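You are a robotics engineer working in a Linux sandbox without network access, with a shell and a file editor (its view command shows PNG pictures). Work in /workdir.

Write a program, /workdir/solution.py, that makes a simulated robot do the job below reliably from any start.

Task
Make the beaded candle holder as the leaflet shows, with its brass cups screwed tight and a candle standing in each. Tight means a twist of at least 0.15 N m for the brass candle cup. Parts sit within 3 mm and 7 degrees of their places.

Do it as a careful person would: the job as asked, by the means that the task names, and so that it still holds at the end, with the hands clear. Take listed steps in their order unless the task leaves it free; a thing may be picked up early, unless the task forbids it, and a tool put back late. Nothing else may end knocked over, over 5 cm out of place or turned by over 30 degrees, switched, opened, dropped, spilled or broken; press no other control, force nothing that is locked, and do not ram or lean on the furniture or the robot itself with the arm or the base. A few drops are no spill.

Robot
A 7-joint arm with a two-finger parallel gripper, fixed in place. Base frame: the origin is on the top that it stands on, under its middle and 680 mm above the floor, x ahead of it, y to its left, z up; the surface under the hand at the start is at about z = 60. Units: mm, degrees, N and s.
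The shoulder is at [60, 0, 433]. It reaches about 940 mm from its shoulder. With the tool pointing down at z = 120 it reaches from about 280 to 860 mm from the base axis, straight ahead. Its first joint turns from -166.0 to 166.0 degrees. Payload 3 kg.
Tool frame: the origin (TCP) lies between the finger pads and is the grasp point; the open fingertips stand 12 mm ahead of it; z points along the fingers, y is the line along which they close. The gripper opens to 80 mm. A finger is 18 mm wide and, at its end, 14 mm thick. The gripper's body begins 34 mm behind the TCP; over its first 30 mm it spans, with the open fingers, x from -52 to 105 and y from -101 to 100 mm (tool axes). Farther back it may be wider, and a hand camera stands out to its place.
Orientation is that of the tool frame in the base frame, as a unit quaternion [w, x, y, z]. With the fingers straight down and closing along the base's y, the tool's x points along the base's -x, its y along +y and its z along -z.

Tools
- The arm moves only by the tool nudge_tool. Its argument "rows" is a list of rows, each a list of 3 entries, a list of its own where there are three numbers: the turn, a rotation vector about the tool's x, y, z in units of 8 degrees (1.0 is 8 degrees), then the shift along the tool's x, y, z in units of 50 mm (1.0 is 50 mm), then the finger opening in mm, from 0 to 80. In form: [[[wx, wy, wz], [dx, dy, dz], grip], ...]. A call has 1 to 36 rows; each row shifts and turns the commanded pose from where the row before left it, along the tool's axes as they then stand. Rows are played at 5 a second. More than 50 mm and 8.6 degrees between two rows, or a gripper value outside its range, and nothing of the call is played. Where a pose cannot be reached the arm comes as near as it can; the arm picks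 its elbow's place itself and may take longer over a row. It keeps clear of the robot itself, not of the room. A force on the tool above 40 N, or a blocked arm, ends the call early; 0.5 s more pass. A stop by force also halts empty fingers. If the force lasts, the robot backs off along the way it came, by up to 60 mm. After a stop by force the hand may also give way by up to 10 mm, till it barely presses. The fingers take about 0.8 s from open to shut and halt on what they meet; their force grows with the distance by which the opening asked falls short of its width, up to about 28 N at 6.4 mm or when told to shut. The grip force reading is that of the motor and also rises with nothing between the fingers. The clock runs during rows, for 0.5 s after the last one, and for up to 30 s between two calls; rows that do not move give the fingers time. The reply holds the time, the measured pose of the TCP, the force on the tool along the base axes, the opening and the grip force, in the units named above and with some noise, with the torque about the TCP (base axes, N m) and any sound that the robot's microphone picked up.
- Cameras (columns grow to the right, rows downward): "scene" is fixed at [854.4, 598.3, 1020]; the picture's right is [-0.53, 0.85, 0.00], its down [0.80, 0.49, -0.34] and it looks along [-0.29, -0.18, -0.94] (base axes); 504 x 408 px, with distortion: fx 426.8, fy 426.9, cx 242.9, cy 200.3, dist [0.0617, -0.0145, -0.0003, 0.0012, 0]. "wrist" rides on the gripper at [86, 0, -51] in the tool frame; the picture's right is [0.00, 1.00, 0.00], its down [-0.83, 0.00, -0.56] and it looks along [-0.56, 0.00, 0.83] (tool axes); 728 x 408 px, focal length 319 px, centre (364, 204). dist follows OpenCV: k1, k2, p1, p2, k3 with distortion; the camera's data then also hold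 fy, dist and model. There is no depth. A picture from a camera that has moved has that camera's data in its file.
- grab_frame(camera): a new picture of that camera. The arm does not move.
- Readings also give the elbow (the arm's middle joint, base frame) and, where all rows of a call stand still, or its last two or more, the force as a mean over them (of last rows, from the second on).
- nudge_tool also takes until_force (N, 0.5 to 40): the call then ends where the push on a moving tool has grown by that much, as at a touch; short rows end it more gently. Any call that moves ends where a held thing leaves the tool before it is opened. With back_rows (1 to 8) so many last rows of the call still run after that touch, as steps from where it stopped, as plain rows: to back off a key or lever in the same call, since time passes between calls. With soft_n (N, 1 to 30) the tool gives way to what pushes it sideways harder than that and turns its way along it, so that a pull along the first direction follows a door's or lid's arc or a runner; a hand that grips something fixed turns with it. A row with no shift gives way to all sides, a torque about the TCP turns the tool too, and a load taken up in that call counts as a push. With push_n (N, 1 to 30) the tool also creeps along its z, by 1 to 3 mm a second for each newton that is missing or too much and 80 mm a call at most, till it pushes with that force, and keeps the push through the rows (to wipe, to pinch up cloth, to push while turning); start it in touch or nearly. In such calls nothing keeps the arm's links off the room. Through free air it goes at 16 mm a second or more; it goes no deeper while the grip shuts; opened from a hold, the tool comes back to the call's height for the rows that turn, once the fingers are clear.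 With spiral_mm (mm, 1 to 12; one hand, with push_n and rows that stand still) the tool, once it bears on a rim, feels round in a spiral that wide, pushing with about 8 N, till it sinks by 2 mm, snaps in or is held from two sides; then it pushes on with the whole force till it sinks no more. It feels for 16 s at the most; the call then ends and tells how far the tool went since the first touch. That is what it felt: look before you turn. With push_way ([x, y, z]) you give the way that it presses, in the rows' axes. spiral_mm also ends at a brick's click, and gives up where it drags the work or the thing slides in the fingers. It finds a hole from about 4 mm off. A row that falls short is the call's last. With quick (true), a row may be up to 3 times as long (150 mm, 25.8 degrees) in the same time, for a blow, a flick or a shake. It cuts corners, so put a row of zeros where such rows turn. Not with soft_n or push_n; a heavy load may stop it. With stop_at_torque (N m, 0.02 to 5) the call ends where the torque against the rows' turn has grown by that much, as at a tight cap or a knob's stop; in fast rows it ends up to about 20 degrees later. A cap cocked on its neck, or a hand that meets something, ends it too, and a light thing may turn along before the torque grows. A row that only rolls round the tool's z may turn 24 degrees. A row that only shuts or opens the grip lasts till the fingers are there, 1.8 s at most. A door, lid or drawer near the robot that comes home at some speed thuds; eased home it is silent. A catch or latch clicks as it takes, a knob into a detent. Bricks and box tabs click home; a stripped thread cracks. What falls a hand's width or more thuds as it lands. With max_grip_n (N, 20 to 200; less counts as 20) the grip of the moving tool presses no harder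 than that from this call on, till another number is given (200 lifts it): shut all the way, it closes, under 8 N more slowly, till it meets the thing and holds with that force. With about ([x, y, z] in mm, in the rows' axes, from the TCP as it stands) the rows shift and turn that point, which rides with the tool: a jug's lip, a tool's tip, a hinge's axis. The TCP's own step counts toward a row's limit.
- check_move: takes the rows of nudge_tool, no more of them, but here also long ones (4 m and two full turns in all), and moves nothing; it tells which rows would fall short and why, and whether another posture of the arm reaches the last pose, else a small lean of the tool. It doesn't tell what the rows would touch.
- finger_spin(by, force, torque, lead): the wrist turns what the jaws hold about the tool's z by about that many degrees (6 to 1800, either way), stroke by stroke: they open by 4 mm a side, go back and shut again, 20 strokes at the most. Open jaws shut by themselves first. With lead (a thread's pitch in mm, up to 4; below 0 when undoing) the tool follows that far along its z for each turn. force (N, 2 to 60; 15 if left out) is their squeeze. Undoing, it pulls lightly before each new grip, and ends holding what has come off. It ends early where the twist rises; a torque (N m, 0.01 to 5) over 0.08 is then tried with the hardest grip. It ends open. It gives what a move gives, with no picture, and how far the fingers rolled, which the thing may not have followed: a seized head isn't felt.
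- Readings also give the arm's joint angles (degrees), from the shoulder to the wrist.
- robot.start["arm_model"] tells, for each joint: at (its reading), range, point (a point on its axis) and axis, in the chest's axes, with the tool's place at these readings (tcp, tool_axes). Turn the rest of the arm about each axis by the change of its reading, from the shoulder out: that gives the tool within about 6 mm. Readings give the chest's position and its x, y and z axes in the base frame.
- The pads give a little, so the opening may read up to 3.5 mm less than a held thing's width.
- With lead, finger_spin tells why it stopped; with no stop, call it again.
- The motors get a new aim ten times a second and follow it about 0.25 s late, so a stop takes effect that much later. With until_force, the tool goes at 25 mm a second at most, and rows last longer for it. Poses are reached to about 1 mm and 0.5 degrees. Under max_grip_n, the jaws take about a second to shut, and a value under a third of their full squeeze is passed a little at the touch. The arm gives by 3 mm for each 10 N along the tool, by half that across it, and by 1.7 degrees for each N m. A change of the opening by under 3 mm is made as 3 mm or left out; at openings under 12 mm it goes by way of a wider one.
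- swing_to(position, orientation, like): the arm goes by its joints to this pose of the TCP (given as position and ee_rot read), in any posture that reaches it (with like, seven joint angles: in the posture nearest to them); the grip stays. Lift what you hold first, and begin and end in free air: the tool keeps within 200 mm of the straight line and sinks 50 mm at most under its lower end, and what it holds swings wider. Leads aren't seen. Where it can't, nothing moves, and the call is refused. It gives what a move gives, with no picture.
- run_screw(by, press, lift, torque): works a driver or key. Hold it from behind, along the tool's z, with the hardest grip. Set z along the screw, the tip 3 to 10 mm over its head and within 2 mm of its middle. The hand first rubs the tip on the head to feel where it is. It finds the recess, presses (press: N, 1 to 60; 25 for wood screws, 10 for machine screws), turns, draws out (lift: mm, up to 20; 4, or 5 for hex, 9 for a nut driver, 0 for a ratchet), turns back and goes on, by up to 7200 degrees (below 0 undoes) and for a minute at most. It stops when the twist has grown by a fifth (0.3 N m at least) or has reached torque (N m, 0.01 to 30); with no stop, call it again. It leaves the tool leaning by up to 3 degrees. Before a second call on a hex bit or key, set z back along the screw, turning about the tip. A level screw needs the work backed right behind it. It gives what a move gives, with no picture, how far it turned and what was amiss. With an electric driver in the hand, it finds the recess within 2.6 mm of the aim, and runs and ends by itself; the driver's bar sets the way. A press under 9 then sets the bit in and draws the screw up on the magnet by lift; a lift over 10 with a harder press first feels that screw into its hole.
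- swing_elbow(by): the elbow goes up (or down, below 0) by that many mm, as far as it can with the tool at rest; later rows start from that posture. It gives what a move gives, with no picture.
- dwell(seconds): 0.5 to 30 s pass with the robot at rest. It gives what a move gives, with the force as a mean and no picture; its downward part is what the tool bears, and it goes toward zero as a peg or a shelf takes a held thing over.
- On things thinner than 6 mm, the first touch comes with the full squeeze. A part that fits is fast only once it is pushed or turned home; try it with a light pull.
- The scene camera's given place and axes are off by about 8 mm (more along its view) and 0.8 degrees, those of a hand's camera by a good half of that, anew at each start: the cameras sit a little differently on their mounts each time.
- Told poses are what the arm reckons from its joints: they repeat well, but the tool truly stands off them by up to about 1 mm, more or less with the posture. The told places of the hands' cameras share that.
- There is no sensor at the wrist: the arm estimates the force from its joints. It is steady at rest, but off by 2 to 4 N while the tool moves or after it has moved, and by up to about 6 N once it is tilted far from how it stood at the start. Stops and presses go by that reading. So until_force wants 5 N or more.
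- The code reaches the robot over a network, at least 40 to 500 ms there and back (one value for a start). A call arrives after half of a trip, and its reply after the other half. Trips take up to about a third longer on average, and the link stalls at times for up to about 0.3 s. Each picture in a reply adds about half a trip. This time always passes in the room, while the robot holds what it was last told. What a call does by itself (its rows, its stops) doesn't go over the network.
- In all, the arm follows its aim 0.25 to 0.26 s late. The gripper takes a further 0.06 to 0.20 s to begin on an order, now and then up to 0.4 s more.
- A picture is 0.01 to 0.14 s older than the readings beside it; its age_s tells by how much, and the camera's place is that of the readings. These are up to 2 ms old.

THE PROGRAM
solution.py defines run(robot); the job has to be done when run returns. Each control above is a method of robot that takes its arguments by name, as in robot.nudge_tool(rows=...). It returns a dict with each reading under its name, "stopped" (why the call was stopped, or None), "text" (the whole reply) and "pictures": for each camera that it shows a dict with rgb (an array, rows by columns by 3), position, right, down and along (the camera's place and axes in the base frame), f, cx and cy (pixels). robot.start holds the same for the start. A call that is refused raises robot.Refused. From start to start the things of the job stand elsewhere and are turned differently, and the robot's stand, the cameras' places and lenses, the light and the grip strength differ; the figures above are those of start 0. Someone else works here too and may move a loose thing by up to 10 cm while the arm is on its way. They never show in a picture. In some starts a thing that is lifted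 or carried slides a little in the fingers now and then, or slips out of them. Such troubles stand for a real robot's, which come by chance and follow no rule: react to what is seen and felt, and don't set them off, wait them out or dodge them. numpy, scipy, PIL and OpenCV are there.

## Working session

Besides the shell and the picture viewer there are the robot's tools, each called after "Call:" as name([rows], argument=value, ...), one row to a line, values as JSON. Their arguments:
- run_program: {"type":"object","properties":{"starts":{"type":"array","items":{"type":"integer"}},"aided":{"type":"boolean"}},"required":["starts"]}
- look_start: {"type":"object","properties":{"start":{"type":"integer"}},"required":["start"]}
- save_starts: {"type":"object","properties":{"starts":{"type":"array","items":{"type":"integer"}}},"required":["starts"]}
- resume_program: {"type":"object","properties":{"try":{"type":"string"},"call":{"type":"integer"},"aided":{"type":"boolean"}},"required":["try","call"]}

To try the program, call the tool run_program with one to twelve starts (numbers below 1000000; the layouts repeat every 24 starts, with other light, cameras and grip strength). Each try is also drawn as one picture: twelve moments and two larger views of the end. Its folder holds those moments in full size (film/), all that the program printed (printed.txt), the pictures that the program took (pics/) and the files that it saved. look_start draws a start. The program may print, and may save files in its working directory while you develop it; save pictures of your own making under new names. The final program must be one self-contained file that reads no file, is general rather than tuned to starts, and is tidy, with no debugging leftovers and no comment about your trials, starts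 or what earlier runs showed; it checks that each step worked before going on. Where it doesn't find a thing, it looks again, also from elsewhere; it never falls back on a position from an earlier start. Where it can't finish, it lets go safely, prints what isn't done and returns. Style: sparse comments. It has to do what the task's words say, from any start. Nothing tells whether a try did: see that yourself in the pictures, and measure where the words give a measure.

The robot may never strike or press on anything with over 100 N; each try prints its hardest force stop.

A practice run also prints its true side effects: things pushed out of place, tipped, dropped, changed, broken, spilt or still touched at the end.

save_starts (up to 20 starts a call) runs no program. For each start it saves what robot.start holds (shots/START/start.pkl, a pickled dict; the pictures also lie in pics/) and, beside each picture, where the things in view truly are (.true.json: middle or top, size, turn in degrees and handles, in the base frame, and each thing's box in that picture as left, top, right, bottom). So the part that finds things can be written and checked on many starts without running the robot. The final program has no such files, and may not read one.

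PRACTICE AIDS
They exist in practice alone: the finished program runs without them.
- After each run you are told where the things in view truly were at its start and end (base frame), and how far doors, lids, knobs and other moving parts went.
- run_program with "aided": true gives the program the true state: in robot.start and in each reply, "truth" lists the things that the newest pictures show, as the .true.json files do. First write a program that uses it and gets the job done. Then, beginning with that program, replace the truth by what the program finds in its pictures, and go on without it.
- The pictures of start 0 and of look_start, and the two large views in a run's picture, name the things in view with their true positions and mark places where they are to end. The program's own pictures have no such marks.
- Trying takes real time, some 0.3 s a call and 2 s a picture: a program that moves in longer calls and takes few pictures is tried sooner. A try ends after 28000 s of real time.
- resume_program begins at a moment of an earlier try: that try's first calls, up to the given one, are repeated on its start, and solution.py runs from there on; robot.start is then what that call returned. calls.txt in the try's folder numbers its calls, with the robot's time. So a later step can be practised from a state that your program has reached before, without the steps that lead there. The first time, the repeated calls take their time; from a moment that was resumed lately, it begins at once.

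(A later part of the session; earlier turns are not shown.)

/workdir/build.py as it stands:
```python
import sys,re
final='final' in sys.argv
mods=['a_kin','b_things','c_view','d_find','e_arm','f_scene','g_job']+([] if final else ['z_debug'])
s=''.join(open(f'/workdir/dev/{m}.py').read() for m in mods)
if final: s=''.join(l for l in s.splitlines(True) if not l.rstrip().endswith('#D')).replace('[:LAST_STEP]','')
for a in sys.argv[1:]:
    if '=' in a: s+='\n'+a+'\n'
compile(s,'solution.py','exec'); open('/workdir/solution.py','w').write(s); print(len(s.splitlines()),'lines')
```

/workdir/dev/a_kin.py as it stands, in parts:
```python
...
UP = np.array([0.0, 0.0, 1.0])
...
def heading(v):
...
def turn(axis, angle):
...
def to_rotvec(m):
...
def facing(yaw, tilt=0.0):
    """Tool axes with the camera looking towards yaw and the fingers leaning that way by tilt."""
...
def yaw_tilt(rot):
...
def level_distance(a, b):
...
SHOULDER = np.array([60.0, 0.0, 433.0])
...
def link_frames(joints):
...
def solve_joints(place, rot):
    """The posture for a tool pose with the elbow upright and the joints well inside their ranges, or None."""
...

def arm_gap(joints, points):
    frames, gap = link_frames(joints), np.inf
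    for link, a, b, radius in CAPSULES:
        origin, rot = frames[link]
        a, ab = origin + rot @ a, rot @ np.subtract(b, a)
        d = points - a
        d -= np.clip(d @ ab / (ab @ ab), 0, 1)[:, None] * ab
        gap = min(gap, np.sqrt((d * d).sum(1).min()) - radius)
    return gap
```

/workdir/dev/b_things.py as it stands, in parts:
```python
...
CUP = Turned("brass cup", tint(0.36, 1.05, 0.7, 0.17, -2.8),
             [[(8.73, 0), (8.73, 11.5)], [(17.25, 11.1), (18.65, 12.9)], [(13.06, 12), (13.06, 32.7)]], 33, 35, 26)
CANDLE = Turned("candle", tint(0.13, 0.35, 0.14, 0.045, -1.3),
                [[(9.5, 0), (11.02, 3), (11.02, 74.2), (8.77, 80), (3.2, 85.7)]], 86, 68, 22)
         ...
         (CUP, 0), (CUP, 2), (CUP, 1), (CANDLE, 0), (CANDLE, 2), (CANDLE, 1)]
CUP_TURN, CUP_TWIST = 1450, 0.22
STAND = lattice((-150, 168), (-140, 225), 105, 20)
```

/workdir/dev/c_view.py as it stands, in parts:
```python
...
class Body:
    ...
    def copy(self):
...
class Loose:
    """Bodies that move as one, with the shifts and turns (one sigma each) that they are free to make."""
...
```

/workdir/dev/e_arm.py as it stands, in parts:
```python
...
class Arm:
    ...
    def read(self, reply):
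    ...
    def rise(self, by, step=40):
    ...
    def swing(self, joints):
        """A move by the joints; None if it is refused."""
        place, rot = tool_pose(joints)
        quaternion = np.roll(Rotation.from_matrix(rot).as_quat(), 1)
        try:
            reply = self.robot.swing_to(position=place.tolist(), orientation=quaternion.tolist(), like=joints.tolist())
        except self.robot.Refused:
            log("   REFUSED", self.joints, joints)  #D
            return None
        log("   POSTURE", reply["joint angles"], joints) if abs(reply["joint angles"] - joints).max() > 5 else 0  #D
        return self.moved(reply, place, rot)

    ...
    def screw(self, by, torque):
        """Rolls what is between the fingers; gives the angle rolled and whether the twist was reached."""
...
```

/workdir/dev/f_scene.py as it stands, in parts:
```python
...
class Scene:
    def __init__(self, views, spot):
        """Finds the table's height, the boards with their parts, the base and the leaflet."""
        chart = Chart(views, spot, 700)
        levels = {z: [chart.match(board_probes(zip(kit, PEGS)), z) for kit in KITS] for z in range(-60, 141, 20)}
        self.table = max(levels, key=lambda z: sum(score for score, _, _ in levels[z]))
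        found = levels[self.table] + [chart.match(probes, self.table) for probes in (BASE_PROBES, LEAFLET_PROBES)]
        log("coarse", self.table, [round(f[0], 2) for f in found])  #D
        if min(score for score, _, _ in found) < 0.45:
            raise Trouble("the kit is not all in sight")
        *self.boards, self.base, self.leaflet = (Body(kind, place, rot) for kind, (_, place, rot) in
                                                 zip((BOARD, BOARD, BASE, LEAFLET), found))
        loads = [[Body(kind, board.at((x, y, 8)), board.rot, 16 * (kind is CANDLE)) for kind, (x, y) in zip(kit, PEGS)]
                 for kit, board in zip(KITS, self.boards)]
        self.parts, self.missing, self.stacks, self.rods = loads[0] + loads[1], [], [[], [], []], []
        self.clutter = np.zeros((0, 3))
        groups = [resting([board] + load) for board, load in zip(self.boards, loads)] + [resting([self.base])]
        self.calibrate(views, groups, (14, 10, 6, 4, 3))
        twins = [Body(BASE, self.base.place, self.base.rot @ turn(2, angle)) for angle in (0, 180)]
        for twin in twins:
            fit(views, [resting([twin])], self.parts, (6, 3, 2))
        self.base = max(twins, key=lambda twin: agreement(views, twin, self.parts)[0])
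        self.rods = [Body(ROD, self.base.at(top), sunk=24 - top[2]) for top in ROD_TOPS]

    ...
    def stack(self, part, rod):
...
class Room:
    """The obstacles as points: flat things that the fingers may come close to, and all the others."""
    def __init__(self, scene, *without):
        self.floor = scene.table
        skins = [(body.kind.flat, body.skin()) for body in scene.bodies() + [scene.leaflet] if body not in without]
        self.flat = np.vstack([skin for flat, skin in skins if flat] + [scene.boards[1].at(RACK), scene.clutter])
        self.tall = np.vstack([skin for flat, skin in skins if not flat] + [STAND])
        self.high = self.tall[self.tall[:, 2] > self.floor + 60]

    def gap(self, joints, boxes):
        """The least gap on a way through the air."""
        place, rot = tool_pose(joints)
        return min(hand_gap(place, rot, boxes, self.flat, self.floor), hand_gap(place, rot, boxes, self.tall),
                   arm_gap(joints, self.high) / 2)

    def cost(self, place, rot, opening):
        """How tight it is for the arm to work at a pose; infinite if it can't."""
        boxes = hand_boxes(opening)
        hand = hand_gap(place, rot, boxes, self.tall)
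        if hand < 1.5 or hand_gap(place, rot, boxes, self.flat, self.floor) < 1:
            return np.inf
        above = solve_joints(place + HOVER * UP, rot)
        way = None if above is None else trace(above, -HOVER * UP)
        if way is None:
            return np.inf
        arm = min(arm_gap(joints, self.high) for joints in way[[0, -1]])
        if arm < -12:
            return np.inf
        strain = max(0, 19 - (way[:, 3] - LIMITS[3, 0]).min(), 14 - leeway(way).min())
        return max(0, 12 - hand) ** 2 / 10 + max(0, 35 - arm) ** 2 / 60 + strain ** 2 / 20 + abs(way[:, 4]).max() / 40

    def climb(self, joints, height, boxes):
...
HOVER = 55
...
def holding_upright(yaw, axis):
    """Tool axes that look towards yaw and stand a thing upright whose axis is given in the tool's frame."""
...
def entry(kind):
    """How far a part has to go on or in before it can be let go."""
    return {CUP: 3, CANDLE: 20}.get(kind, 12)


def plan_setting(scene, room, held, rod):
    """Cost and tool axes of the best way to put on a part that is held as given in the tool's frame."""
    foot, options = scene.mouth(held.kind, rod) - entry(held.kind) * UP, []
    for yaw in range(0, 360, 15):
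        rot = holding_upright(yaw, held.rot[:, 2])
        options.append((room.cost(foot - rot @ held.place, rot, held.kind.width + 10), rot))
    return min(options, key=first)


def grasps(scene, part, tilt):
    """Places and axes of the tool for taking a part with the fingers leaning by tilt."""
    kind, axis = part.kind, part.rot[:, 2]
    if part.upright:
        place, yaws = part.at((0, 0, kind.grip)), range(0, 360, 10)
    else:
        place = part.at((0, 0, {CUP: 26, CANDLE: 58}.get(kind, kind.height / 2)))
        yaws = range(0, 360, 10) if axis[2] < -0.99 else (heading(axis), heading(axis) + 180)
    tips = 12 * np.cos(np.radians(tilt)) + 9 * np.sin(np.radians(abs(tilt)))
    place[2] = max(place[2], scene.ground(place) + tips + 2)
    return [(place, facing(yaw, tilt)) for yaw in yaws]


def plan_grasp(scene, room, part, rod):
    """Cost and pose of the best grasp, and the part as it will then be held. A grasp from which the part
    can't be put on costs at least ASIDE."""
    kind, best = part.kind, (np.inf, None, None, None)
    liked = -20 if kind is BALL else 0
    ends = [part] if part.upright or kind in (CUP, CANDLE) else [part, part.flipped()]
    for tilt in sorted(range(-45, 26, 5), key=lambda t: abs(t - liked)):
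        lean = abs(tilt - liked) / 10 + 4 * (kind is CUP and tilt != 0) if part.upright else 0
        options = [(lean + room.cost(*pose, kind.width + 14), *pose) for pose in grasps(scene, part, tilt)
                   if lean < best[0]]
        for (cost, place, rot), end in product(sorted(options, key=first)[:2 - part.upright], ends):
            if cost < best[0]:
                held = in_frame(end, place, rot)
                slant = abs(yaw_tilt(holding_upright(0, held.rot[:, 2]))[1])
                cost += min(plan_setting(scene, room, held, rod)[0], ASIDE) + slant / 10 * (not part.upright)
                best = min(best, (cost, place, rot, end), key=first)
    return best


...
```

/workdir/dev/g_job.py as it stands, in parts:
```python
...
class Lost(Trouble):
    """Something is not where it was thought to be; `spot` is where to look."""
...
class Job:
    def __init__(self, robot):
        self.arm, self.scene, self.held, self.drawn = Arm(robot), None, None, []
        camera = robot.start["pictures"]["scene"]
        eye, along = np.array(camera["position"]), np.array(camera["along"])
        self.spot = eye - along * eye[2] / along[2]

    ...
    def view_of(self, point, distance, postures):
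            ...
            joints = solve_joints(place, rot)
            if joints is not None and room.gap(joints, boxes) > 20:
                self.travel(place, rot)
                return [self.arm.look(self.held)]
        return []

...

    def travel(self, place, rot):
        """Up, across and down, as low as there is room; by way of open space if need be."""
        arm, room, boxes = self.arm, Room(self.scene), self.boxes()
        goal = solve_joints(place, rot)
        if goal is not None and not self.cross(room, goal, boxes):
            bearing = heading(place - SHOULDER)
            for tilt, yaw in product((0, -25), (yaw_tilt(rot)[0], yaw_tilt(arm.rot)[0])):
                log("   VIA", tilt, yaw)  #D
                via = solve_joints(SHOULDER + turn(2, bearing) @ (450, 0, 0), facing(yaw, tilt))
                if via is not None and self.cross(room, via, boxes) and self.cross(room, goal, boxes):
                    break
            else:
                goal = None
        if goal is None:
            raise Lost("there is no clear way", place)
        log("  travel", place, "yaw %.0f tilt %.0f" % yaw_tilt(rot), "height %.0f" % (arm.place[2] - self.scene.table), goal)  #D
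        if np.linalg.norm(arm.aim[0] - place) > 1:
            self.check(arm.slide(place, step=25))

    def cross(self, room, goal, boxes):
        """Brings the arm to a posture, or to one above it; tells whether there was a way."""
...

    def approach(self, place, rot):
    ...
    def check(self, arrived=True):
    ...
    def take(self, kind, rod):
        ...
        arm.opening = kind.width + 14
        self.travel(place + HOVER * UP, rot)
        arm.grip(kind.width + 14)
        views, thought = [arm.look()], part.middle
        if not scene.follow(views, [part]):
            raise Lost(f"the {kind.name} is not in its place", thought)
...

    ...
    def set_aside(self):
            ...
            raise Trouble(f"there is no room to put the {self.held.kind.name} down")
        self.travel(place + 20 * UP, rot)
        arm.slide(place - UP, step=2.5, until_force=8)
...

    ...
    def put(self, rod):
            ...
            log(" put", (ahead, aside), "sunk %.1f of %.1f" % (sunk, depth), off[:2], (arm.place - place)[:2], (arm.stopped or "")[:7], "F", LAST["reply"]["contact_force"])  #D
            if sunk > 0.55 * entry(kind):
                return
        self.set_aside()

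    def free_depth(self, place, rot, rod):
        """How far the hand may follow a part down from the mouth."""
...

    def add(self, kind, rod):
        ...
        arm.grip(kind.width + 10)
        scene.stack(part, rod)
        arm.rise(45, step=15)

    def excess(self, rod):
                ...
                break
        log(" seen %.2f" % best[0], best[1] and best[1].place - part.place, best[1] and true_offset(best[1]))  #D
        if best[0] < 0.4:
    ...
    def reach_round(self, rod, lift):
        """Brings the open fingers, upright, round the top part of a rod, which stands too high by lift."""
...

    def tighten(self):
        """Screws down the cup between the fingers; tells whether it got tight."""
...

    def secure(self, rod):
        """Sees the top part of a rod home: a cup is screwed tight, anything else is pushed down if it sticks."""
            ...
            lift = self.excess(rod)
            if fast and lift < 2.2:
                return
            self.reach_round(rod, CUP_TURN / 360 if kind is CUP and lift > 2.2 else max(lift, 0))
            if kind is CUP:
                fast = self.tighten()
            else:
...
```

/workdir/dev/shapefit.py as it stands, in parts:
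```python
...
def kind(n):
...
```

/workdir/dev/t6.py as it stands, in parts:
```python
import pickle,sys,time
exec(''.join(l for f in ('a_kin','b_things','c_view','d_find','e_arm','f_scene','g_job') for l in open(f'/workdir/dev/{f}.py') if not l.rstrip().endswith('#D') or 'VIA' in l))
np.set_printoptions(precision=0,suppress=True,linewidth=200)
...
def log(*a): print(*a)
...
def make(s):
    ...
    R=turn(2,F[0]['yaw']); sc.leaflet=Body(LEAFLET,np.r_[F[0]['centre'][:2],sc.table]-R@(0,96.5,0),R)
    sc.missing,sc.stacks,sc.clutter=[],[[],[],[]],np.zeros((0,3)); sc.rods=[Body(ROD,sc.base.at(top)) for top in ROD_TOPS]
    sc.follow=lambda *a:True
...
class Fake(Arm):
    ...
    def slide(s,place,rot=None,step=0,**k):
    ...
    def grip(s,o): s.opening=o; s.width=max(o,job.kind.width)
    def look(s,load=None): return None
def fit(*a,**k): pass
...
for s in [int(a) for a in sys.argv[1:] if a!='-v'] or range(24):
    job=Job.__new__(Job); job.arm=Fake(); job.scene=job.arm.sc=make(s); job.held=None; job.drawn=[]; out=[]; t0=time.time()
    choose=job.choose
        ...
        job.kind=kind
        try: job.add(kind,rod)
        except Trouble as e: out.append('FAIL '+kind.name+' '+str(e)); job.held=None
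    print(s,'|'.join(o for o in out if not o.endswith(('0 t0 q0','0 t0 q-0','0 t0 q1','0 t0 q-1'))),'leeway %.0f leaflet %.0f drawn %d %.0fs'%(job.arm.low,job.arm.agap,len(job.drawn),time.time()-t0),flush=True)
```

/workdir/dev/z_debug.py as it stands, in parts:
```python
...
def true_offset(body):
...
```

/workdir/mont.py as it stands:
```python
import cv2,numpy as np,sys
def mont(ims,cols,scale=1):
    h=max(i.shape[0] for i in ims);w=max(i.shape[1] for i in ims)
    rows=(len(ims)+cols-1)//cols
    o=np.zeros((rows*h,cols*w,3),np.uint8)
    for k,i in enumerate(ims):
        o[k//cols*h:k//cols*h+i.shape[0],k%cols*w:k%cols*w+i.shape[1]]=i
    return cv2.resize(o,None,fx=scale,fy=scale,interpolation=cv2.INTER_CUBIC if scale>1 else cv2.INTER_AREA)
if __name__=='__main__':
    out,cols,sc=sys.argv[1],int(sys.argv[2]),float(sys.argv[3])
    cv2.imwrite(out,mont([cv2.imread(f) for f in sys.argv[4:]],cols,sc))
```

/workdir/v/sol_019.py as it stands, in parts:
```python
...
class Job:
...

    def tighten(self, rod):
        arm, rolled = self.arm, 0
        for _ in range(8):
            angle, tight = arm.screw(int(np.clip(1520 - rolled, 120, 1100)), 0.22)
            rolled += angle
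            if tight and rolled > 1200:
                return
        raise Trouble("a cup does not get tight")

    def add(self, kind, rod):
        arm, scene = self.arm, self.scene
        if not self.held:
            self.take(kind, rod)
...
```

```bash
cd /workdir; python3 - <<'EOF'
def sub(p,*pairs):
    s=open(p).read()
    for a,b in pairs:
        assert s.count(a)==1,(p,a,s.count(a)); s=s.replace(a,b)
    open(p,'w').write(s)
open('dev/sub.py','w').write('''def sub(p,*pairs):
    p='/workdir/dev/'+p+'.py'; s=open(p).read()
    for a,b in pairs:
        if isinstance(a,tuple): a=s[s.index(a[0]):s.index(a[1],s.index(a[0]))]
        assert s.count(a)==1,(p,a,s.count(a)); s=s.replace(a,b)
    open(p,'w').write(s)
''')
exec(open('dev/sub.py').read())
sub('b_things',("[[(8.73, 0), (8.73, 11.5)], [(17.25, 11.1), (18.65, 12.9)], [(13.06, 12), (13.06, 32.7)]]","[[(8.86, 0), (8.86, 11.5)], [(17.5, 11.2), (18.93, 13.05)], [(13.25, 12), (13.25, 33)]]"),
 ("CUP_TURN, CUP_TWIST = 1450, 0.22","THREAD, TWIST = 4.5, 0.22"))
sub('a_kin',(("def arm_gap(","    for link"),'''def arm_gap(joints, points, floor=-np.inf):
    frames, gap = link_frames(joints), np.inf
'''),("        gap = min(gap, np.sqrt((d * d).sum(1).min()) - radius)","        gap = min(gap, np.sqrt((d * d).sum(1).min()) - radius, min(a[2], a[2] + ab[2]) - radius - floor)"))
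sub('f_scene',("self.high = self.tall[self.tall[:, 2] > self.floor + 60]","self.high, self.shunned = self.tall[self.tall[:, 2] > self.floor + 30], scene.shunned"),
 ("arm_gap(joints, self.high) / 2)","arm_gap(joints, self.high, self.floor + 10) / 2)"),
 ("arm = min(arm_gap(joints, self.high) for joints","arm = min(arm_gap(joints, self.high, self.floor + 25) for joints"),
 ("        return max(0, 12 - hand) ** 2 / 10 + max(0, 35 - arm) ** 2 / 60 + strain ** 2 / 20 + abs(way[:, 4]).max() / 40\n",
  """        failures = sum(np.linalg.norm(place - p) < 90 and np.linalg.norm(to_rotvec(rot.T @ r)) < 28
                       for p, r in self.shunned)
        return (max(0, 12 - hand) ** 2 / 10 + max(0, 35 - arm) ** 2 / 60 + strain ** 2 / 20 +
                (abs(way[:, 4]).max() / 35) ** 2 + 15 * failures)
"""),
 ("self.clutter = np.zeros((0, 3))\n","self.clutter, self.shunned = np.zeros((0, 3)), []\n"),
 ("return {CUP: 3, CANDLE: 20}.get(kind, 12)","return {CUP: 2, CANDLE: 20}.get(kind, 12)"),
 ("""    for yaw in range(0, 360, 15):
        rot = holding_upright(yaw, held.rot[:, 2])
        options.append((room.cost(foot - rot @ held.place, rot, held.kind.width + 10), rot))
    return min(options, key=first)
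""","""    for yaw in range(0, 360, 15):
        rot = holding_upright(yaw, held.rot[:, 2])
        if -100 < yaw_tilt(rot)[1] < 35:
            options.append((room.cost(foot - rot @ held.place, rot, held.kind.width + 10), rot))
    return min(options, key=first, default=(np.inf, None))
"""),
 ("{CUP: 26, CANDLE: 58}","{CUP: 30, CANDLE: 58}"),
 ("lean = abs(tilt - liked) / 10 + 4 * (kind is CUP and tilt != 0) if part.upright else 0","lean = (abs(tilt - liked) + 2 * max(0, tilt - 10)) / 10 * (1 + (kind is CUP)) * part.upright"))
sub('g_job',
 (("            if joints is not None and room.gap(joints, boxes) > 20:","        return []"),"""            if joints is not None and room.gap(joints, boxes) > 20 and self.travel(place, rot):
                return [self.arm.look(self.held)]
"""),
 (("    def travel(","    def cross("),'''    def travel(self, place, rot):
        """Up, across and down, by way of open space if need be; tells whether there was a way."""
        arm, room, boxes = self.arm, Room(self.scene), self.boxes()
        goal, high = solve_joints(place, rot), SHOULDER + turn(2, heading(place - SHOULDER)) @ (480, 0, 0)
        if goal is None:
            return False
        if not self.cross(room, goal, boxes):
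            log("   VIA")  #D
            vias = (solve_joints(high, facing(yaw_tilt(axes)[0])) for axes in (rot, arm.rot))
            if not any(via is not None and self.cross(room, via, boxes) and self.cross(room, goal, boxes) for via in vias):
                return False
        log("  travel", place, "yaw %.0f tilt %.0f" % yaw_tilt(rot), "height %.0f" % (arm.place[2] - self.scene.table), goal)  #D
        if np.linalg.norm(arm.aim[0] - place) > 1:
            self.check(arm.slide(place, step=25))
        return True

'''),
 ("""        else:
            self.travel(place, rot)
""","""        elif not self.travel(place, rot):
            self.scene.shunned.append((place, rot))
            raise Lost("there is no clear way", place)
"""),
 ("self.travel(place + HOVER * UP, rot)","self.approach(place + HOVER * UP, rot)"),
 ("self.travel(place + 20 * UP, rot)","self.approach(place + 20 * UP, rot)"),
 ("""            arm.grip(kind.width + 14)
            raise Lost(f"the {kind.name} was not caught", thought)""","""            arm.grip(kind.width + 14)
            scene.shunned.append((place, rot))
            raise Lost(f"the {kind.name} was not caught", thought)"""),
 ("""            if sunk > 0.55 * entry(kind):
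                return
""","""            if sunk > 0.45 * entry(kind) or kind is CUP and self.caught():
                return
"""),
 ("    def free_depth(",'''    def caught(self):
        """Tries the held cup with a slight lift: whether its thread has taken hold and the base comes along."""
        arm, holder = self.arm, self.scene.holder()
        low, tops = arm.aim[0], []
        for lift in (0, 5):
            arm.slide(low + lift * UP, step=2.5)
            trial = [body.copy() for body in holder if level_distance(body.place, arm.place) < 30]
            fit([arm.look(self.held)], [Loose(trial, np.diag([0.5, 0.5, 4]))], trial + holder[:1], (10, 6, 3, 2))
            tops.append(trial[0].place[2])
        log(" caught?", tops[1] - tops[0])  #D
        return tops[1] - tops[0] > 2 and arm.slide(low, step=2.5)

    def free_depth('''),
 (("    def tighten(","    def secure("),'''    def tighten(self, rod):
        """Screws down the cup between the fingers; tells whether it got tight."""
        was_tight = False
        while self.turns[rod] < 2 * THREAD:
            angle, tight = self.arm.screw(int(np.clip(360 * (THREAD + 0.3 - self.turns[rod]), 150, 1100)), TWIST)
            self.turns[rod] += max(angle, 30) / 360
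            if tight and (was_tight or self.turns[rod] > THREAD - 0.7):
                return True
            was_tight = tight
        return False

'''),
 ("fast = self.tighten()","fast = self.tighten(rod)"),
 ("if fast and lift < 2.2:","if fast and lift < 2.5:"),
 ("self.reach_round(rod, CUP_TURN / 360 if kind is CUP and lift > 2.2 else max(lift, 0))","self.reach_round(rod, max(0, THREAD - self.turns[rod] if kind is CUP else lift))"),
 ("""        scene.stack(part, rod)
""","""        scene.stack(part, rod)
        self.turns[rod] = 0
"""),
 ("self.arm, self.scene, self.held, self.drawn = Arm(robot), None, None, []","self.arm, self.scene, self.held = Arm(robot), None, None\n        self.drawn, self.turns = [], [0, 0, 0]"),
 ('''        log(" seen %.2f" % best[0], best[1] and best[1].place - part.place, best[1] and true_offset(best[1]))  #D''','''        log(" seen %.2f" % best[0], best[1] and best[1].place - part.place, best[1] and true_offset(best[1]), "base yaw %.1f" % heading(scene.base.rot[:, 0]))  #D'''))
sub('e_arm',("if abs(reply[\"joint angles\"] - joints).max() > 5 else 0","if abs(reply[\"joint angles\"] - joints).max() > 15 else 0"))
sub('t6',("sc.missing,sc.stacks,sc.clutter=[],","sc.shunned=[]; sc.missing,sc.stacks,sc.clutter=[],"),("job.drawn=[];","job.drawn=[]; job.turns=[0,0,0];"),("try: job.add(kind,rod)","try:\n            job.add(kind,rod)\n            if kind is CUP: job.reach_round(rod,4.5); job.arm.rise(45)"))
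EOF
python3 build.py; (python3 dev/t6.py 1 3 9 10 14 15 17 20 23 > /tmp/a.txt 2>&1 &  python3 dev/t6.py 0 2 7 8 12 13 19 21 22 > /tmp/b.txt 2>&1; wait); cat /tmp/a.txt /tmp/b.txt | sed 's/wo 0 t-20 q-\?[0-9]*|//g' | cut -c1-200
```

```text
1441 lines
1 te 3 t-25 q-6|pi 0 t-20 q4|pi 0 t-35 q-1|br 1 t5 q-0|ca 0 t-10 q-6|ca 0 t5 q3|ca 0 t-5 q0 leeway 5 leaflet 99 drawn 0 33s
3 gr 6 t-20 q-1|br 1 t5 q-3|ca 0 t10 q5|ca 0 t-20 q-2|ca 0 t-5 q-1 leeway 7 leaflet 99 drawn 0 37s
9 te 1 t-5 q-2|pi 0 t5 q5|pi 0 t-25 q3|br 1 t5 q-2 leeway 5 leaflet 87 drawn 0 32s
10 te 1 t-20 q-21|pi 0 t-5 q0|pi 0 t-25 q-1|br 1 t5 q1|ca 0 t-20 q-20|ca 0 t-20 q-1|ca 0 t-15 q2 leeway 7 leaflet 99 drawn 0 28s
14 te 1 t10 q-30|pi 0 t-15 q-6|br 1 t5 q0|ca 0 t-20 q-17|ca 0 t10 q-6|ca 0 t-5 q-0 leeway 5 leaflet 99 drawn 0 23s
15 te 0 t-15 q5|pi 0 t10 q-0|pi 0 t-25 q2|br 1 t5 q-2 leeway 7 leaflet 87 drawn 0 36s
17 te 0 t-10 q0|pi 0 t10 q-0|gr 0 t5 q-10|br 1 t5 q1|br 1 t0 q0 leeway 8 leaflet 99 drawn 0 47s
20 te 0 t5 q-0|pi 0 t-15 q-4|br 1 t5 q-2|ca 0 t5 q2 leeway 5 leaflet 97 drawn 0 38s
23 pi 1 t5 q-2|br 1 t5 q-3|br 8 t-15 q15 leeway 5 leaflet 38 drawn 0 34s
0 pi 0 t-10 q-0|pi 0 t-30 q0|br 1 t5 q8 leeway 16 leaflet 33 drawn 0 26s
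2 te 0 t10 q-1|pi 0 t-20 q-6|pi 0 t-10 q-1|br 1 t5 q6 leeway 19 leaflet 30 drawn 1 35s
7 te 0 t-5 q-1|pi 1 t-15 q-1|pi 2 t-35 q-0|br 1 t5 q7 leeway 16 leaflet 23 drawn 0 34s
8 pi 0 t-15 q1|gr 0 t5 q-0|br 1 t5 q9 leeway 16 leaflet 38 drawn 0 31s
12 pi 0 t10 q-0|pi 0 t-25 q-1|br 1 t5 q8 leeway 18 leaflet 32 drawn 0 31s
13 pi 0 t-25 q-18|pi 5 t-35 q-13|br 1 t5 q7 leeway 18 leaflet 18 drawn 0 47s
19 pi 0 t-20 q-8|pi 0 t-15 q0|br 2 t10 q16 leeway 20 leaflet 30 drawn 0 34s
21 te 0 t5 q-1|pi 0 t-15 q-3|pi 0 t-5 q-0|br 1 t5 q7 leeway 20 leaflet 35 drawn 1 26s
22 te 0 t-5 q-2|pi 1 t-15 q3|pi 0 t-25 q3|br 1 t5 q7 leeway 19 leaflet 31 drawn 1 32s
```

Call:
run_program(starts=[25,47,43,41], aided=true)

```text
start 25: the program ran to its end; ended at 1068 s after 476 calls; force stops 0; side effects: none; picture: runs/025_start25/film.png
truly, at the start (base frame, mm): teal drum bead middle [332.0, 198.0, 20.0], turned -7.0 degrees; pink saucer bead middle [243.0, 63.0, 16.0], turned -7.0 degrees; wooden ball bead middle [323.0, 126.0, 23.0], turned -7.0 degrees; yellow faceted bead middle [269.0, 278.0, 19.0], turned -7.0 degrees; green saucer bead middle [715.0, 326.0, 16.0], turned 19.0 degrees; wooden ball bead middle [260.0, 206.0, 23.0], turned -7.0 degrees; teal drum bead middle [252.0, 135.0, 20.0], turned -7.0 degrees; pink saucer bead middle [315.0, 55.0, 16.0], turned -7.0 degrees; beeswax candle middle [854.0, 145.0, 51.0], turned 19.0 degrees; beeswax candle middle [831.0, 213.0, 51.0], turned 19.0 degrees; beeswax candle middle [807.0, 281.0, 51.0], turned 19.0 degrees; brass candle cup middle [786.0, 122.0, 25.0], turned -71.0 degrees; brass candle cup middle [763.0, 190.0, 25.0], turned -71.0 degrees; brass candle cup middle [739.0, 258.0, 25.0], turned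 -71.0 degrees; purple drum bead middle [340.0, 269.0, 20.0], turned -7.0 degrees; candle holder leaflet middle [545.0, 505.0, 133.0], turned 0.0 degrees
truly, at the end (base frame, mm): pink saucer bead middle [622.0, 229.0, 55.0], turned -14.0 degrees; wooden ball bead middle [545.0, 229.0, 38.0], turned 174.0 degrees; green saucer bead middle [544.0, 229.0, 83.0], turned -47.0 degrees; wooden ball bead middle [544.0, 229.0, 106.0], turned 153.0 degrees; pink saucer bead middle [466.0, 228.0, 55.0], turned 13.0 degrees; beeswax candle middle [466.0, 228.0, 119.0], turned -111.0 degrees; beeswax candle middle [622.0, 228.0, 119.0], turned 154.0 degrees; beeswax candle middle [544.0, 229.0, 177.0], turned -114.0 degrees; brass candle cup middle [466.0, 228.0, 80.0], turned -134.0 degrees; brass candle cup middle [622.0, 229.0, 80.0], turned 108.0 degrees; brass candle cup middle [544.0, 228.0, 138.0], turned -72.0 degrees; terrazzo candle base middle [544.0, 228.0, 64.0], turned 0.0 degrees; candle holder leaflet middle [545.0, 505.0, 133.0], turned 0.0 degrees; purple drum bead middle [337.0, 272.0, 20.0], turned -7.0 degrees; orange faceted bead middle [783.0, 349.0, 19.0], turned 19.0 degrees; candle board middle [785.0, 235.0, 12.0], turned 19.0 degrees

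start 47: the program ran to its end; ended at 857 s after 350 calls; force stops 0; side effects: none; picture: runs/025_start47/film.png
truly, at the start (base frame, mm): teal drum bead middle [293.0, 403.0, 20.0], turned 0.0 degrees; pink saucer bead middle [220.0, 260.0, 16.0], turned 0.0 degrees; wooden ball bead middle [292.0, 331.0, 23.0], turned 0.0 degrees; yellow faceted bead middle [221.0, 476.0, 19.0], turned 0.0 degrees; green saucer bead middle [672.0, 317.0, 16.0], turned -1.0 degrees; wooden ball bead middle [221.0, 404.0, 23.0], turned 0.0 degrees; teal drum bead middle [220.0, 332.0, 20.0], turned 0.0 degrees; pink saucer bead middle [292.0, 259.0, 16.0], turned 0.0 degrees; beeswax candle middle [739.0, 99.0, 51.0], turned -1.0 degrees; beeswax candle middle [741.0, 171.0, 51.0], turned -1.0 degrees; beeswax candle middle [742.0, 243.0, 51.0], turned -1.0 degrees; brass candle cup middle [667.0, 101.0, 25.0], turned -91.0 degrees; brass candle cup middle [669.0, 173.0, 25.0], turned -91.0 degrees; brass candle cup middle [670.0, 245.0, 25.0], turned -91.0 degrees; terrazzo candle base middle [495.0, 280.0, 64.0], turned 0.0 degrees; candle board middle [705.0, 208.0, 12.0], turned -1.0 degrees
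truly, at the end (base frame, mm): teal drum bead middle [416.0, 279.0, 35.0], turned -96.0 degrees; pink saucer bead middle [572.0, 277.0, 55.0], turned -42.0 degrees; wooden ball bead middle [494.0, 278.0, 106.0], turned 138.0 degrees; yellow faceted bead middle [495.0, 278.0, 64.0], turned 9.0 degrees; green saucer bead middle [494.0, 278.0, 83.0], turned -148.0 degrees; wooden ball bead middle [494.0, 278.0, 38.0], turned 161.0 degrees; teal drum bead middle [573.0, 277.0, 35.0], turned -170.0 degrees; pink saucer bead middle [416.0, 279.0, 55.0], turned -62.0 degrees; beeswax candle middle [495.0, 277.0, 177.0], turned 169.0 degrees; beeswax candle middle [573.0, 277.0, 119.0], turned -142.0 degrees; beeswax candle middle [416.0, 278.0, 119.0], turned 99.0 degrees; brass candle cup middle [494.0, 278.0, 138.0], turned 34.0 degrees; brass candle cup middle [572.0, 277.0, 80.0], turned 107.0 degrees; brass candle cup middle [416.0, 279.0, 80.0], turned -19.0 degrees; terrazzo candle base middle [494.0, 278.0, 64.0], turned -1.0 degrees; candle holder leaflet middle [577.0, 543.0, 133.0], turned -1.0 degrees

start 43: the program ran to its end; ended at 824 s after 346 calls; force stops 0; side effects: none; picture: runs/025_start43/film.png
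truly, at the start (base frame, mm): teal drum bead middle [706.0, 209.0, 80.0], turned 120.0 degrees; pink saucer bead middle [867.0, 220.0, 76.0], turned 120.0 degrees; wooden ball bead middle [768.0, 246.0, 83.0], turned 120.0 degrees; yellow faceted bead middle [680.0, 111.0, 79.0], turned 120.0 degrees; green saucer bead middle [345.0, 436.0, 76.0], turned 122.0 degrees; wooden ball bead middle [742.0, 147.0, 83.0], turned 120.0 degrees; teal drum bead middle [804.0, 184.0, 80.0], turned 120.0 degrees; pink saucer bead middle [830.0, 282.0, 76.0], turned 120.0 degrees; beeswax candle middle [491.0, 611.0, 111.0], turned 122.0 degrees; beeswax candle middle [430.0, 573.0, 111.0], turned 122.0 degrees; beeswax candle middle [369.0, 535.0, 111.0], turned 122.0 degrees; brass candle cup middle [529.0, 549.0, 85.0], turned 32.0 degrees; brass candle cup middle [468.0, 512.0, 85.0], turned 32.0 degrees; brass candle cup middle [406.0, 474.0, 85.0], turned 32.0 degrees; orange faceted bead middle [307.0, 498.0, 79.0], turned 122.0 degrees; candle holder leaflet middle [389.0, 170.0, 193.0], turned 135.0 degrees
truly, at the end (base frame, mm): pink saucer bead middle [526.0, 416.0, 115.0], turned -3.0 degrees; wooden ball bead middle [583.0, 362.0, 98.0], turned -43.0 degrees; green saucer bead middle [583.0, 362.0, 143.0], turned -137.0 degrees; wooden ball bead middle [583.0, 362.0, 166.0], turned 140.0 degrees; teal drum bead middle [638.0, 307.0, 95.0], turned -75.0 degrees; pink saucer bead middle [638.0, 307.0, 115.0], turned -44.0 degrees; beeswax candle middle [639.0, 308.0, 179.0], turned -49.0 degrees; beeswax candle middle [526.0, 417.0, 179.0], turned 67.0 degrees; beeswax candle middle [582.0, 362.0, 237.0], turned -114.0 degrees; brass candle cup middle [638.0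, 308.0, 140.0], turned -29.0 degrees; brass candle cup middle [582.0, 362.0, 198.0], turned 120.0 degrees; brass candle cup middle [527.0, 417.0, 140.0], turned -30.0 degrees; terrazzo candle base middle [582.0, 362.0, 124.0], turned 136.0 degrees; candle holder leaflet middle [389.0, 170.0, 193.0], turned 135.0 degrees; purple drum bead middle [644.0, 173.0, 80.0], turned 120.0 degrees; candle board middle [418.0, 523.0, 72.0], turned 122.0 degrees

start 41: the program ran to its end; ended at 978 s after 392 calls; force stops 0; side effects: none; picture: runs/025_start41/film.png
truly, at the start (base frame, mm): teal drum bead middle [428.0, 108.0, 20.0], turned -2.0 degrees; pink saucer bead middle [350.0, -34.0, 16.0], turned -2.0 degrees; wooden ball bead middle [425.0, 36.0, 23.0], turned -2.0 degrees; green saucer bead middle [769.0, 203.0, 16.0], turned 11.0 degrees; teal drum bead middle [353.0, 38.0, 20.0], turned -2.0 degrees; pink saucer bead middle [422.0, -36.0, 16.0], turned -2.0 degrees; beeswax candle middle [882.0, 5.0, 51.0], turned 11.0 degrees; beeswax candle middle [868.0, 76.0, 51.0], turned 11.0 degrees; beeswax candle middle [854.0, 146.0, 51.0], turned 11.0 degrees; brass candle cup middle [812.0, -9.0, 25.0], turned -79.0 degrees; brass candle cup middle [798.0, 62.0, 25.0], turned -79.0 degrees; brass candle cup middle [783.0, 132.0, 25.0], turned -79.0 degrees; purple drum bead middle [430.0, 180.0, 20.0], turned -2.0 degrees; bead board middle [390.0, 73.0, 7.0], turned -2.0 degrees; terrazzo candle base middle [595.0, 180.0, 64.0], turned 0.0 degrees; blank type spacer middle [203.0, 90.0, 14.0], turned 0.0 degrees
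truly, at the end (base frame, mm): teal drum bead middle [517.0, 178.0, 35.0], turned 13.0 degrees; pink saucer bead middle [673.0, 179.0, 55.0], turned 17.0 degrees; wooden ball bead middle [595.0, 178.0, 38.0], turned -174.0 degrees; green saucer bead middle [595.0, 178.0, 83.0], turned -40.0 degrees; wooden ball bead middle [595.0, 179.0, 106.0], turned -7.0 degrees; pink saucer bead middle [517.0, 177.0, 55.0], turned -16.0 degrees; beeswax candle middle [517.0, 178.0, 119.0], turned -93.0 degrees; beeswax candle middle [673.0, 179.0, 119.0], turned 167.0 degrees; beeswax candle middle [595.0, 179.0, 177.0], turned -163.0 degrees; brass candle cup middle [517.0, 178.0, 80.0], turned -103.0 degrees; brass candle cup middle [673.0, 179.0, 80.0], turned 98.0 degrees; brass candle cup middle [595.0, 178.0, 138.0], turned 93.0 degrees; terrazzo candle base middle [595.0, 178.0, 64.0], turned 0.0 degrees; purple drum bead middle [430.0, 180.0, 20.0], turned -2.0 degrees; candle holder leaflet middle [600.0, 446.0, 133.0], turned 1.0 degrees; orange faceted bead middle [840.0, 217.0, 19.0], turned 11.0 degrees
```

```bash
cd /workdir; cat > rep.sh <<'EOF'
#!/bin/bash
# rep.sh RUN : compact report
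for d in runs/$1_start*; do echo "== $d $(cat $d/printed.txt | tail -1 | cut -c1-150)"; L=$d/log.txt
grep -E "LOST|STOP|SOUND|drawn|rematch|search|hole|REFUSED|VIA|POSTURE|caught|FAILED|Error" $L | cut -c1-150 | head -${2:-14}
echo -n " put: "; grep " put " $L | sed -E 's/.*put \(([^)]*)\) sunk ([-0-9.]+) of ([0-9]+).*/\2\/\3/' | tr '\n' ' '; echo
echo -n " seen: "; grep " seen " $L | sed -E 's/.*seen ([0-9.]+) \[ *[-0-9.]+ +[-0-9.]+ +([-0-9.]+) *\].*/\1:\2/; s/^0\././' | tr '\n' ' '; echo
echo -n " spin: "; grep " spin " $L | awk '{printf "%s%s ", $5, ($6=="None"?"":"T")}'; echo -n " yaw: "; grep " seen " $L | awk '{print $NF}' | sed -n '1p;8,$p' | tr '\n' ' '; echo
done
EOF
chmod +x rep.sh; ./rep.sh 025
```

```text
== runs/025_start25 
  80 p12     POSTURE [33.2, 25.3, -1.6, 152.2, -4.7, 2.4, -56.5] [ 29.5  28.8   0.  140.1   0.5  11.1  74. ]
  83 p12     STOP the held thing left the tool; the commanded pose is now the measured one [396.8 211.9  97.2] 0.0
  83 p12  LOST the teal bead slipped out
 100 p15     search teal bead 1 best 0.99 [436.5  70.9  11.8] [-0.1  0.4 10. ] 
 120 p18     search teal bead 1 best 1.01 [436.3  71.2  11.8] [ 0.1 -0.  10. ] 
 130 p19     STOP stopped in row 4: the held thing left the tool; the commanded pose is now the measured one [435.9  71.5  89.9] 0.0
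 130 p19  LOST the teal bead slipped out
 150 p22     search teal bead 1 best 0.94 [435.1  68.   12. ] [-0.  -0.1 10. ] 
 169 p25     search teal bead 1 best 1.01 [435.2  68.   11.8] [ 0.1 -0.  10. ] 
 359 p44  LOST the green bead is not in its place
 738 p62     STOP stopped in row 4: the held thing left the tool; the commanded pose is now the measured one [738.3 257.9 107.2] 0.0
 738 p62  LOST the brass cup slipped out
 758 p65     search brass cup 10 best 0.86 [739.4 257.8  22.8] [-0.  -0.4 10. ] true [-0.4 -0.8  2.2] tilt 0
 778 p68     search brass cup 1 best 0.77 [739.3 257.7  23.8] [-0.1  0.  10. ] true [-0.3 -0.7  1.2] tilt 0
 put: 41.3/42 35.8/36 47.5/48 19.3/20 19.2/20 41.4/42 41.7/42 33.7/34 2.3/7 1.8/7 1.8/7 19.9/25 19.5/25 19.7/25 
 seen: 1.00:-0. 1.00:-1.1 .98:-1.4 1.00:-0. .98:0.7 .91:-0.3 .94:-0.4 .99:-0.2 1.00:5. 1.00:0.6 .95:4.6 .96:0.9 .88:4.4 .94:0.4 .83:-0.1 .72:0.4 .88:-0.1 
 spin: 1030.0 494.0T 1100.0 376.0T 1000.0 441.0T  yaw: -0.1 0.1 0.1 0.3 0.4 0.3 0.2 0.0 0.1 0.1 0.4 
== runs/025_start41 
 351 p37     STOP stopped in row 4: the held thing left the tool; the commanded pose is now the measured one [812.4  -6.8 129.8] 0.0
 351 p37  LOST the brass cup slipped out
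 370 p40     search brass cup 10 best 0.74 [811.5  -7.5  19.6] [ -0.    0.1 -10. ] true [ 0.5 -1.5  5.4] tilt 0
 404 p43     search brass cup 1 best 0.70 [811.5  -7.7  23.7] [ 0.2 -0.  10. ] true [ 0.5 -1.3  1.3] tilt 0
 928 p62     VIA
 928 p62  LOST there is no clear way
 put: 44.2/44 2.4/44 44.5/44 47.7/48 20.1/20 20.3/20 41.2/42 41.1/42 33.3/34 1.1/7 2.3/7 2.3/7 20.0/25 19.4/25 19.6/25 
 seen: 1.00:-0.5 .96:-0.4 .85:0.5 .99:0.3 .99:0. .98:-0.7 .99:0.3 .95:0.1 1.00:4.9 1.00:0.7 .89:4.8 .98:1.3 .91:4.9 .98:1. .89:1.3 .45:1. .84:0.6 
 spin: 1070.0 364.0T 1100.0 345.0T 1100.0 373.0T  yaw: 0.2 0.1 0.6 0.7 0.9 0.3 0.2 0.5 0.5 0.5 0.3 
== runs/025_start43 
 put: 41.3/42 42.5/42 47.4/48 19.0/20 19.4/20 41.2/42 41.8/42 33.7/34 2.1/7 1.1/7 1.5/7 20.1/25 19.8/25 20.6/25 
 seen: 1.00:-0.6 1.00:-0.1 .87:0.2 .99:-0.6 1.00:-0.4 .95:-0.7 .93:-0. .76:-1. .82:4.2 .91:-0.3 .95:4.2 .83:-0.3 .95:2.8 .89:-0.6 .94:0.1 .97:0.8 .94:0.2 
 spin: 1100.0 411.0T 1000.0 468.0T 1020.0 442.0T  yaw: 135.0 135.1 134.7 134.5 134.3 134.8 135.1 135.9 136.0 135.6 135.8 
== runs/025_start47 
 put: 43.8/44 2.3/42 42.3/42 47.1/48 21.1/20 20.5/20 41.4/42 42.4/42 33.3/34 2.1/7 2.6/7 2.1/7 20.3/25 19.5/25 21.0/25 
 seen: 1.00:-0.5 1.00:-0.4 .98:-0.4 1.00:0. 1.00:0. .89:-1.3 .92:-0.4 .97:-0.8 1.00:4.7 1.00:0.7 .95:4.2 1.00:0.8 .90:3.5 1.00:0.5 .89:0.1 .91:0.4 .91:0.3 
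 spin: 1050.0 410.0T 1100.0 375.0T 1100.0 338.0T  yaw: -0.1 -0.0 -0.1 0.4 0.5 0.1 -0.1 -0.8 -0.7 -0.4 -0.6 
```

```bash
cd /workdir; grep -B4 -A8 "green bead is not" runs/025_start25/log.txt | cut -c1-170; grep -B12 -A12 VIA runs/025_start41/log.txt | cut -c1-190; python3 mont.py v/a.png 2 1 runs/025_start25/v044.png runs/025_start41/v061.png runs/025_start41/v058.png runs/025_start41/v037.png
```

```text
 348 p43  green bead 1
 348 p43   choose cost 0.0
 356 p43    travel [722.8 329.   77.1] yaw -40 tilt 0 height 167 [26.9 64.4 -0.7 70.2  0.8 45.4 66. ]
 359 p44      follow green bead 0.29 [-2.1 -0.8  0. ]
 359 p44  LOST the green bead is not in its place
 368 p44    travel [756.9 346.7 261.8] yaw -154 tilt -15 height 263 [  26.5   44.8   -0.1   81.4    0.1   38.8 -180. ]
 373 p45    travel [721.1 290.7 261.8] yaw 86 tilt -15 height 263 [ 27.4  46.5  -0.8  72.7 -13.2  69.  -54. ]
 378 p46    travel [690.5 349.7 261.8] yaw -34 tilt -15 height 262 [25.2 46.3  1.1 73.1 13.  68.8 54. ]
 379 p47   choose cost 0.1
 385 p47    travel [715.3 325.4  77.1] yaw -250 tilt 0 height 77 [ 26.9  62.7  -0.6  73.6   0.8  43.7 -84. ]
 387 p48   pre [-0.1  0.4  0. ] shows 0.96 true [-0.3  0.2 -0.1] tilt 0 drift [0. 0. 0.]
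 392 p48   grip 39.8 [0.4 0.2 0.4]
 397 p48    travel [545.8 229.6 162.7] yaw 45 tilt 0 height 163 [ 24.9  25.7   0.4 129.2   0.2  25.1 -20. ]
 884 p58    travel [867.4  76.2 129.9] yaw 40 tilt 10 height 205 [  4.4  71.2   0.1  50.9   7.5  49.9 -40. ]
 888 p59   pre [1.8 1.1 0. ] shows 0.99 true [-1.3 -1.2  1.1] tilt 0 drift [0.1 0.  0. ]
 894 p59   grip 21.6 [-0.6 -0.5 -1. ]
 900 p59    travel [673.8 179.7 174.1] yaw -165 tilt 10 height 195 [  16.1   40.5    0.2   96.7    0.3   52.8 -179. ]
 902 p60   aim base [-1.4  0.2  0.3] part [ 0.1 -0.4 -0.3] [ 0.3  1.1 -0.1] shows [9.9 3.1] w 21.6 drift [-0.2  0.  -0.1] true [ 2.2 -0.3  0.2] tilt 0
 909 p60   put (0, 0) sunk 19.4 of 25.0 [-0.4 -0.5] [-0.2 -0.3] stopped F [-1.2, 1.1, 1.7]
 913 p61   seen 0.45 [ 0.1 -0.   1. ] true [ 1.6 -0.4  0.2] tilt 0 base yaw 0.5
 913 p61  candle 1
 913 p61   choose cost 0.5
 920 p61    travel [853.  146.8 129.9] yaw 10 tilt 5 height 131 [ 9.9 72.9  1.3 46.8 -1.5 55.3  1. ]
 923 p62   pre [2.1 0.4 0. ] shows 0.96 true [-1.1 -1.1  1.1] tilt 0 drift [0.1 0.  0. ]
 928 p62   grip 22.0 [-1.5 -0.6  0. ]
 928 p62     VIA
 928 p62  LOST there is no clear way
 942 p62    travel [628.4 191.  260.8] yaw -161 tilt -15 height 261 [  18.6   18.    -0.   127.6    0.    19.4 -180. ]
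 948 p63    travel [584.3 140.8 260.8] yaw 79 tilt -15 height 262 [ 17.2  16.7   1.  122.4 -17.5  49.8 -48. ]
 953 p64    travel [562.9 204.1 260.8] yaw -41 tilt -15 height 261 [ 19.9  16.7  -0.9 122.4  17.5  49.8  48. ]
 962 p65    travel [596.  179.3 234.3] yaw -165 tilt 5 height 250 [  19.3   21.3   -0.8  120.2    0.7   43.5 -177. ]
 965 p66   aim base [-1.1  0.1  0.1] part [ 0.7 -0.4 -0.6] [-0.2  0.3  0. ] shows [9.7 6.1] w 22.0 drift [-0.1  0.   0.2] true [ 1.7 -0.8  0.9] tilt 0
 972 p66   put (0, 0) sunk 19.6 of 25.0 [-0.4  0. ] [0.3 0.2] stopped F [-0.9, 0.9, 0.3]
 976 p67   seen 0.84 [ 0.1 -0.1  0.6] true [ 1.6 -0.4  0.5] tilt 0 base yaw 0.3
```

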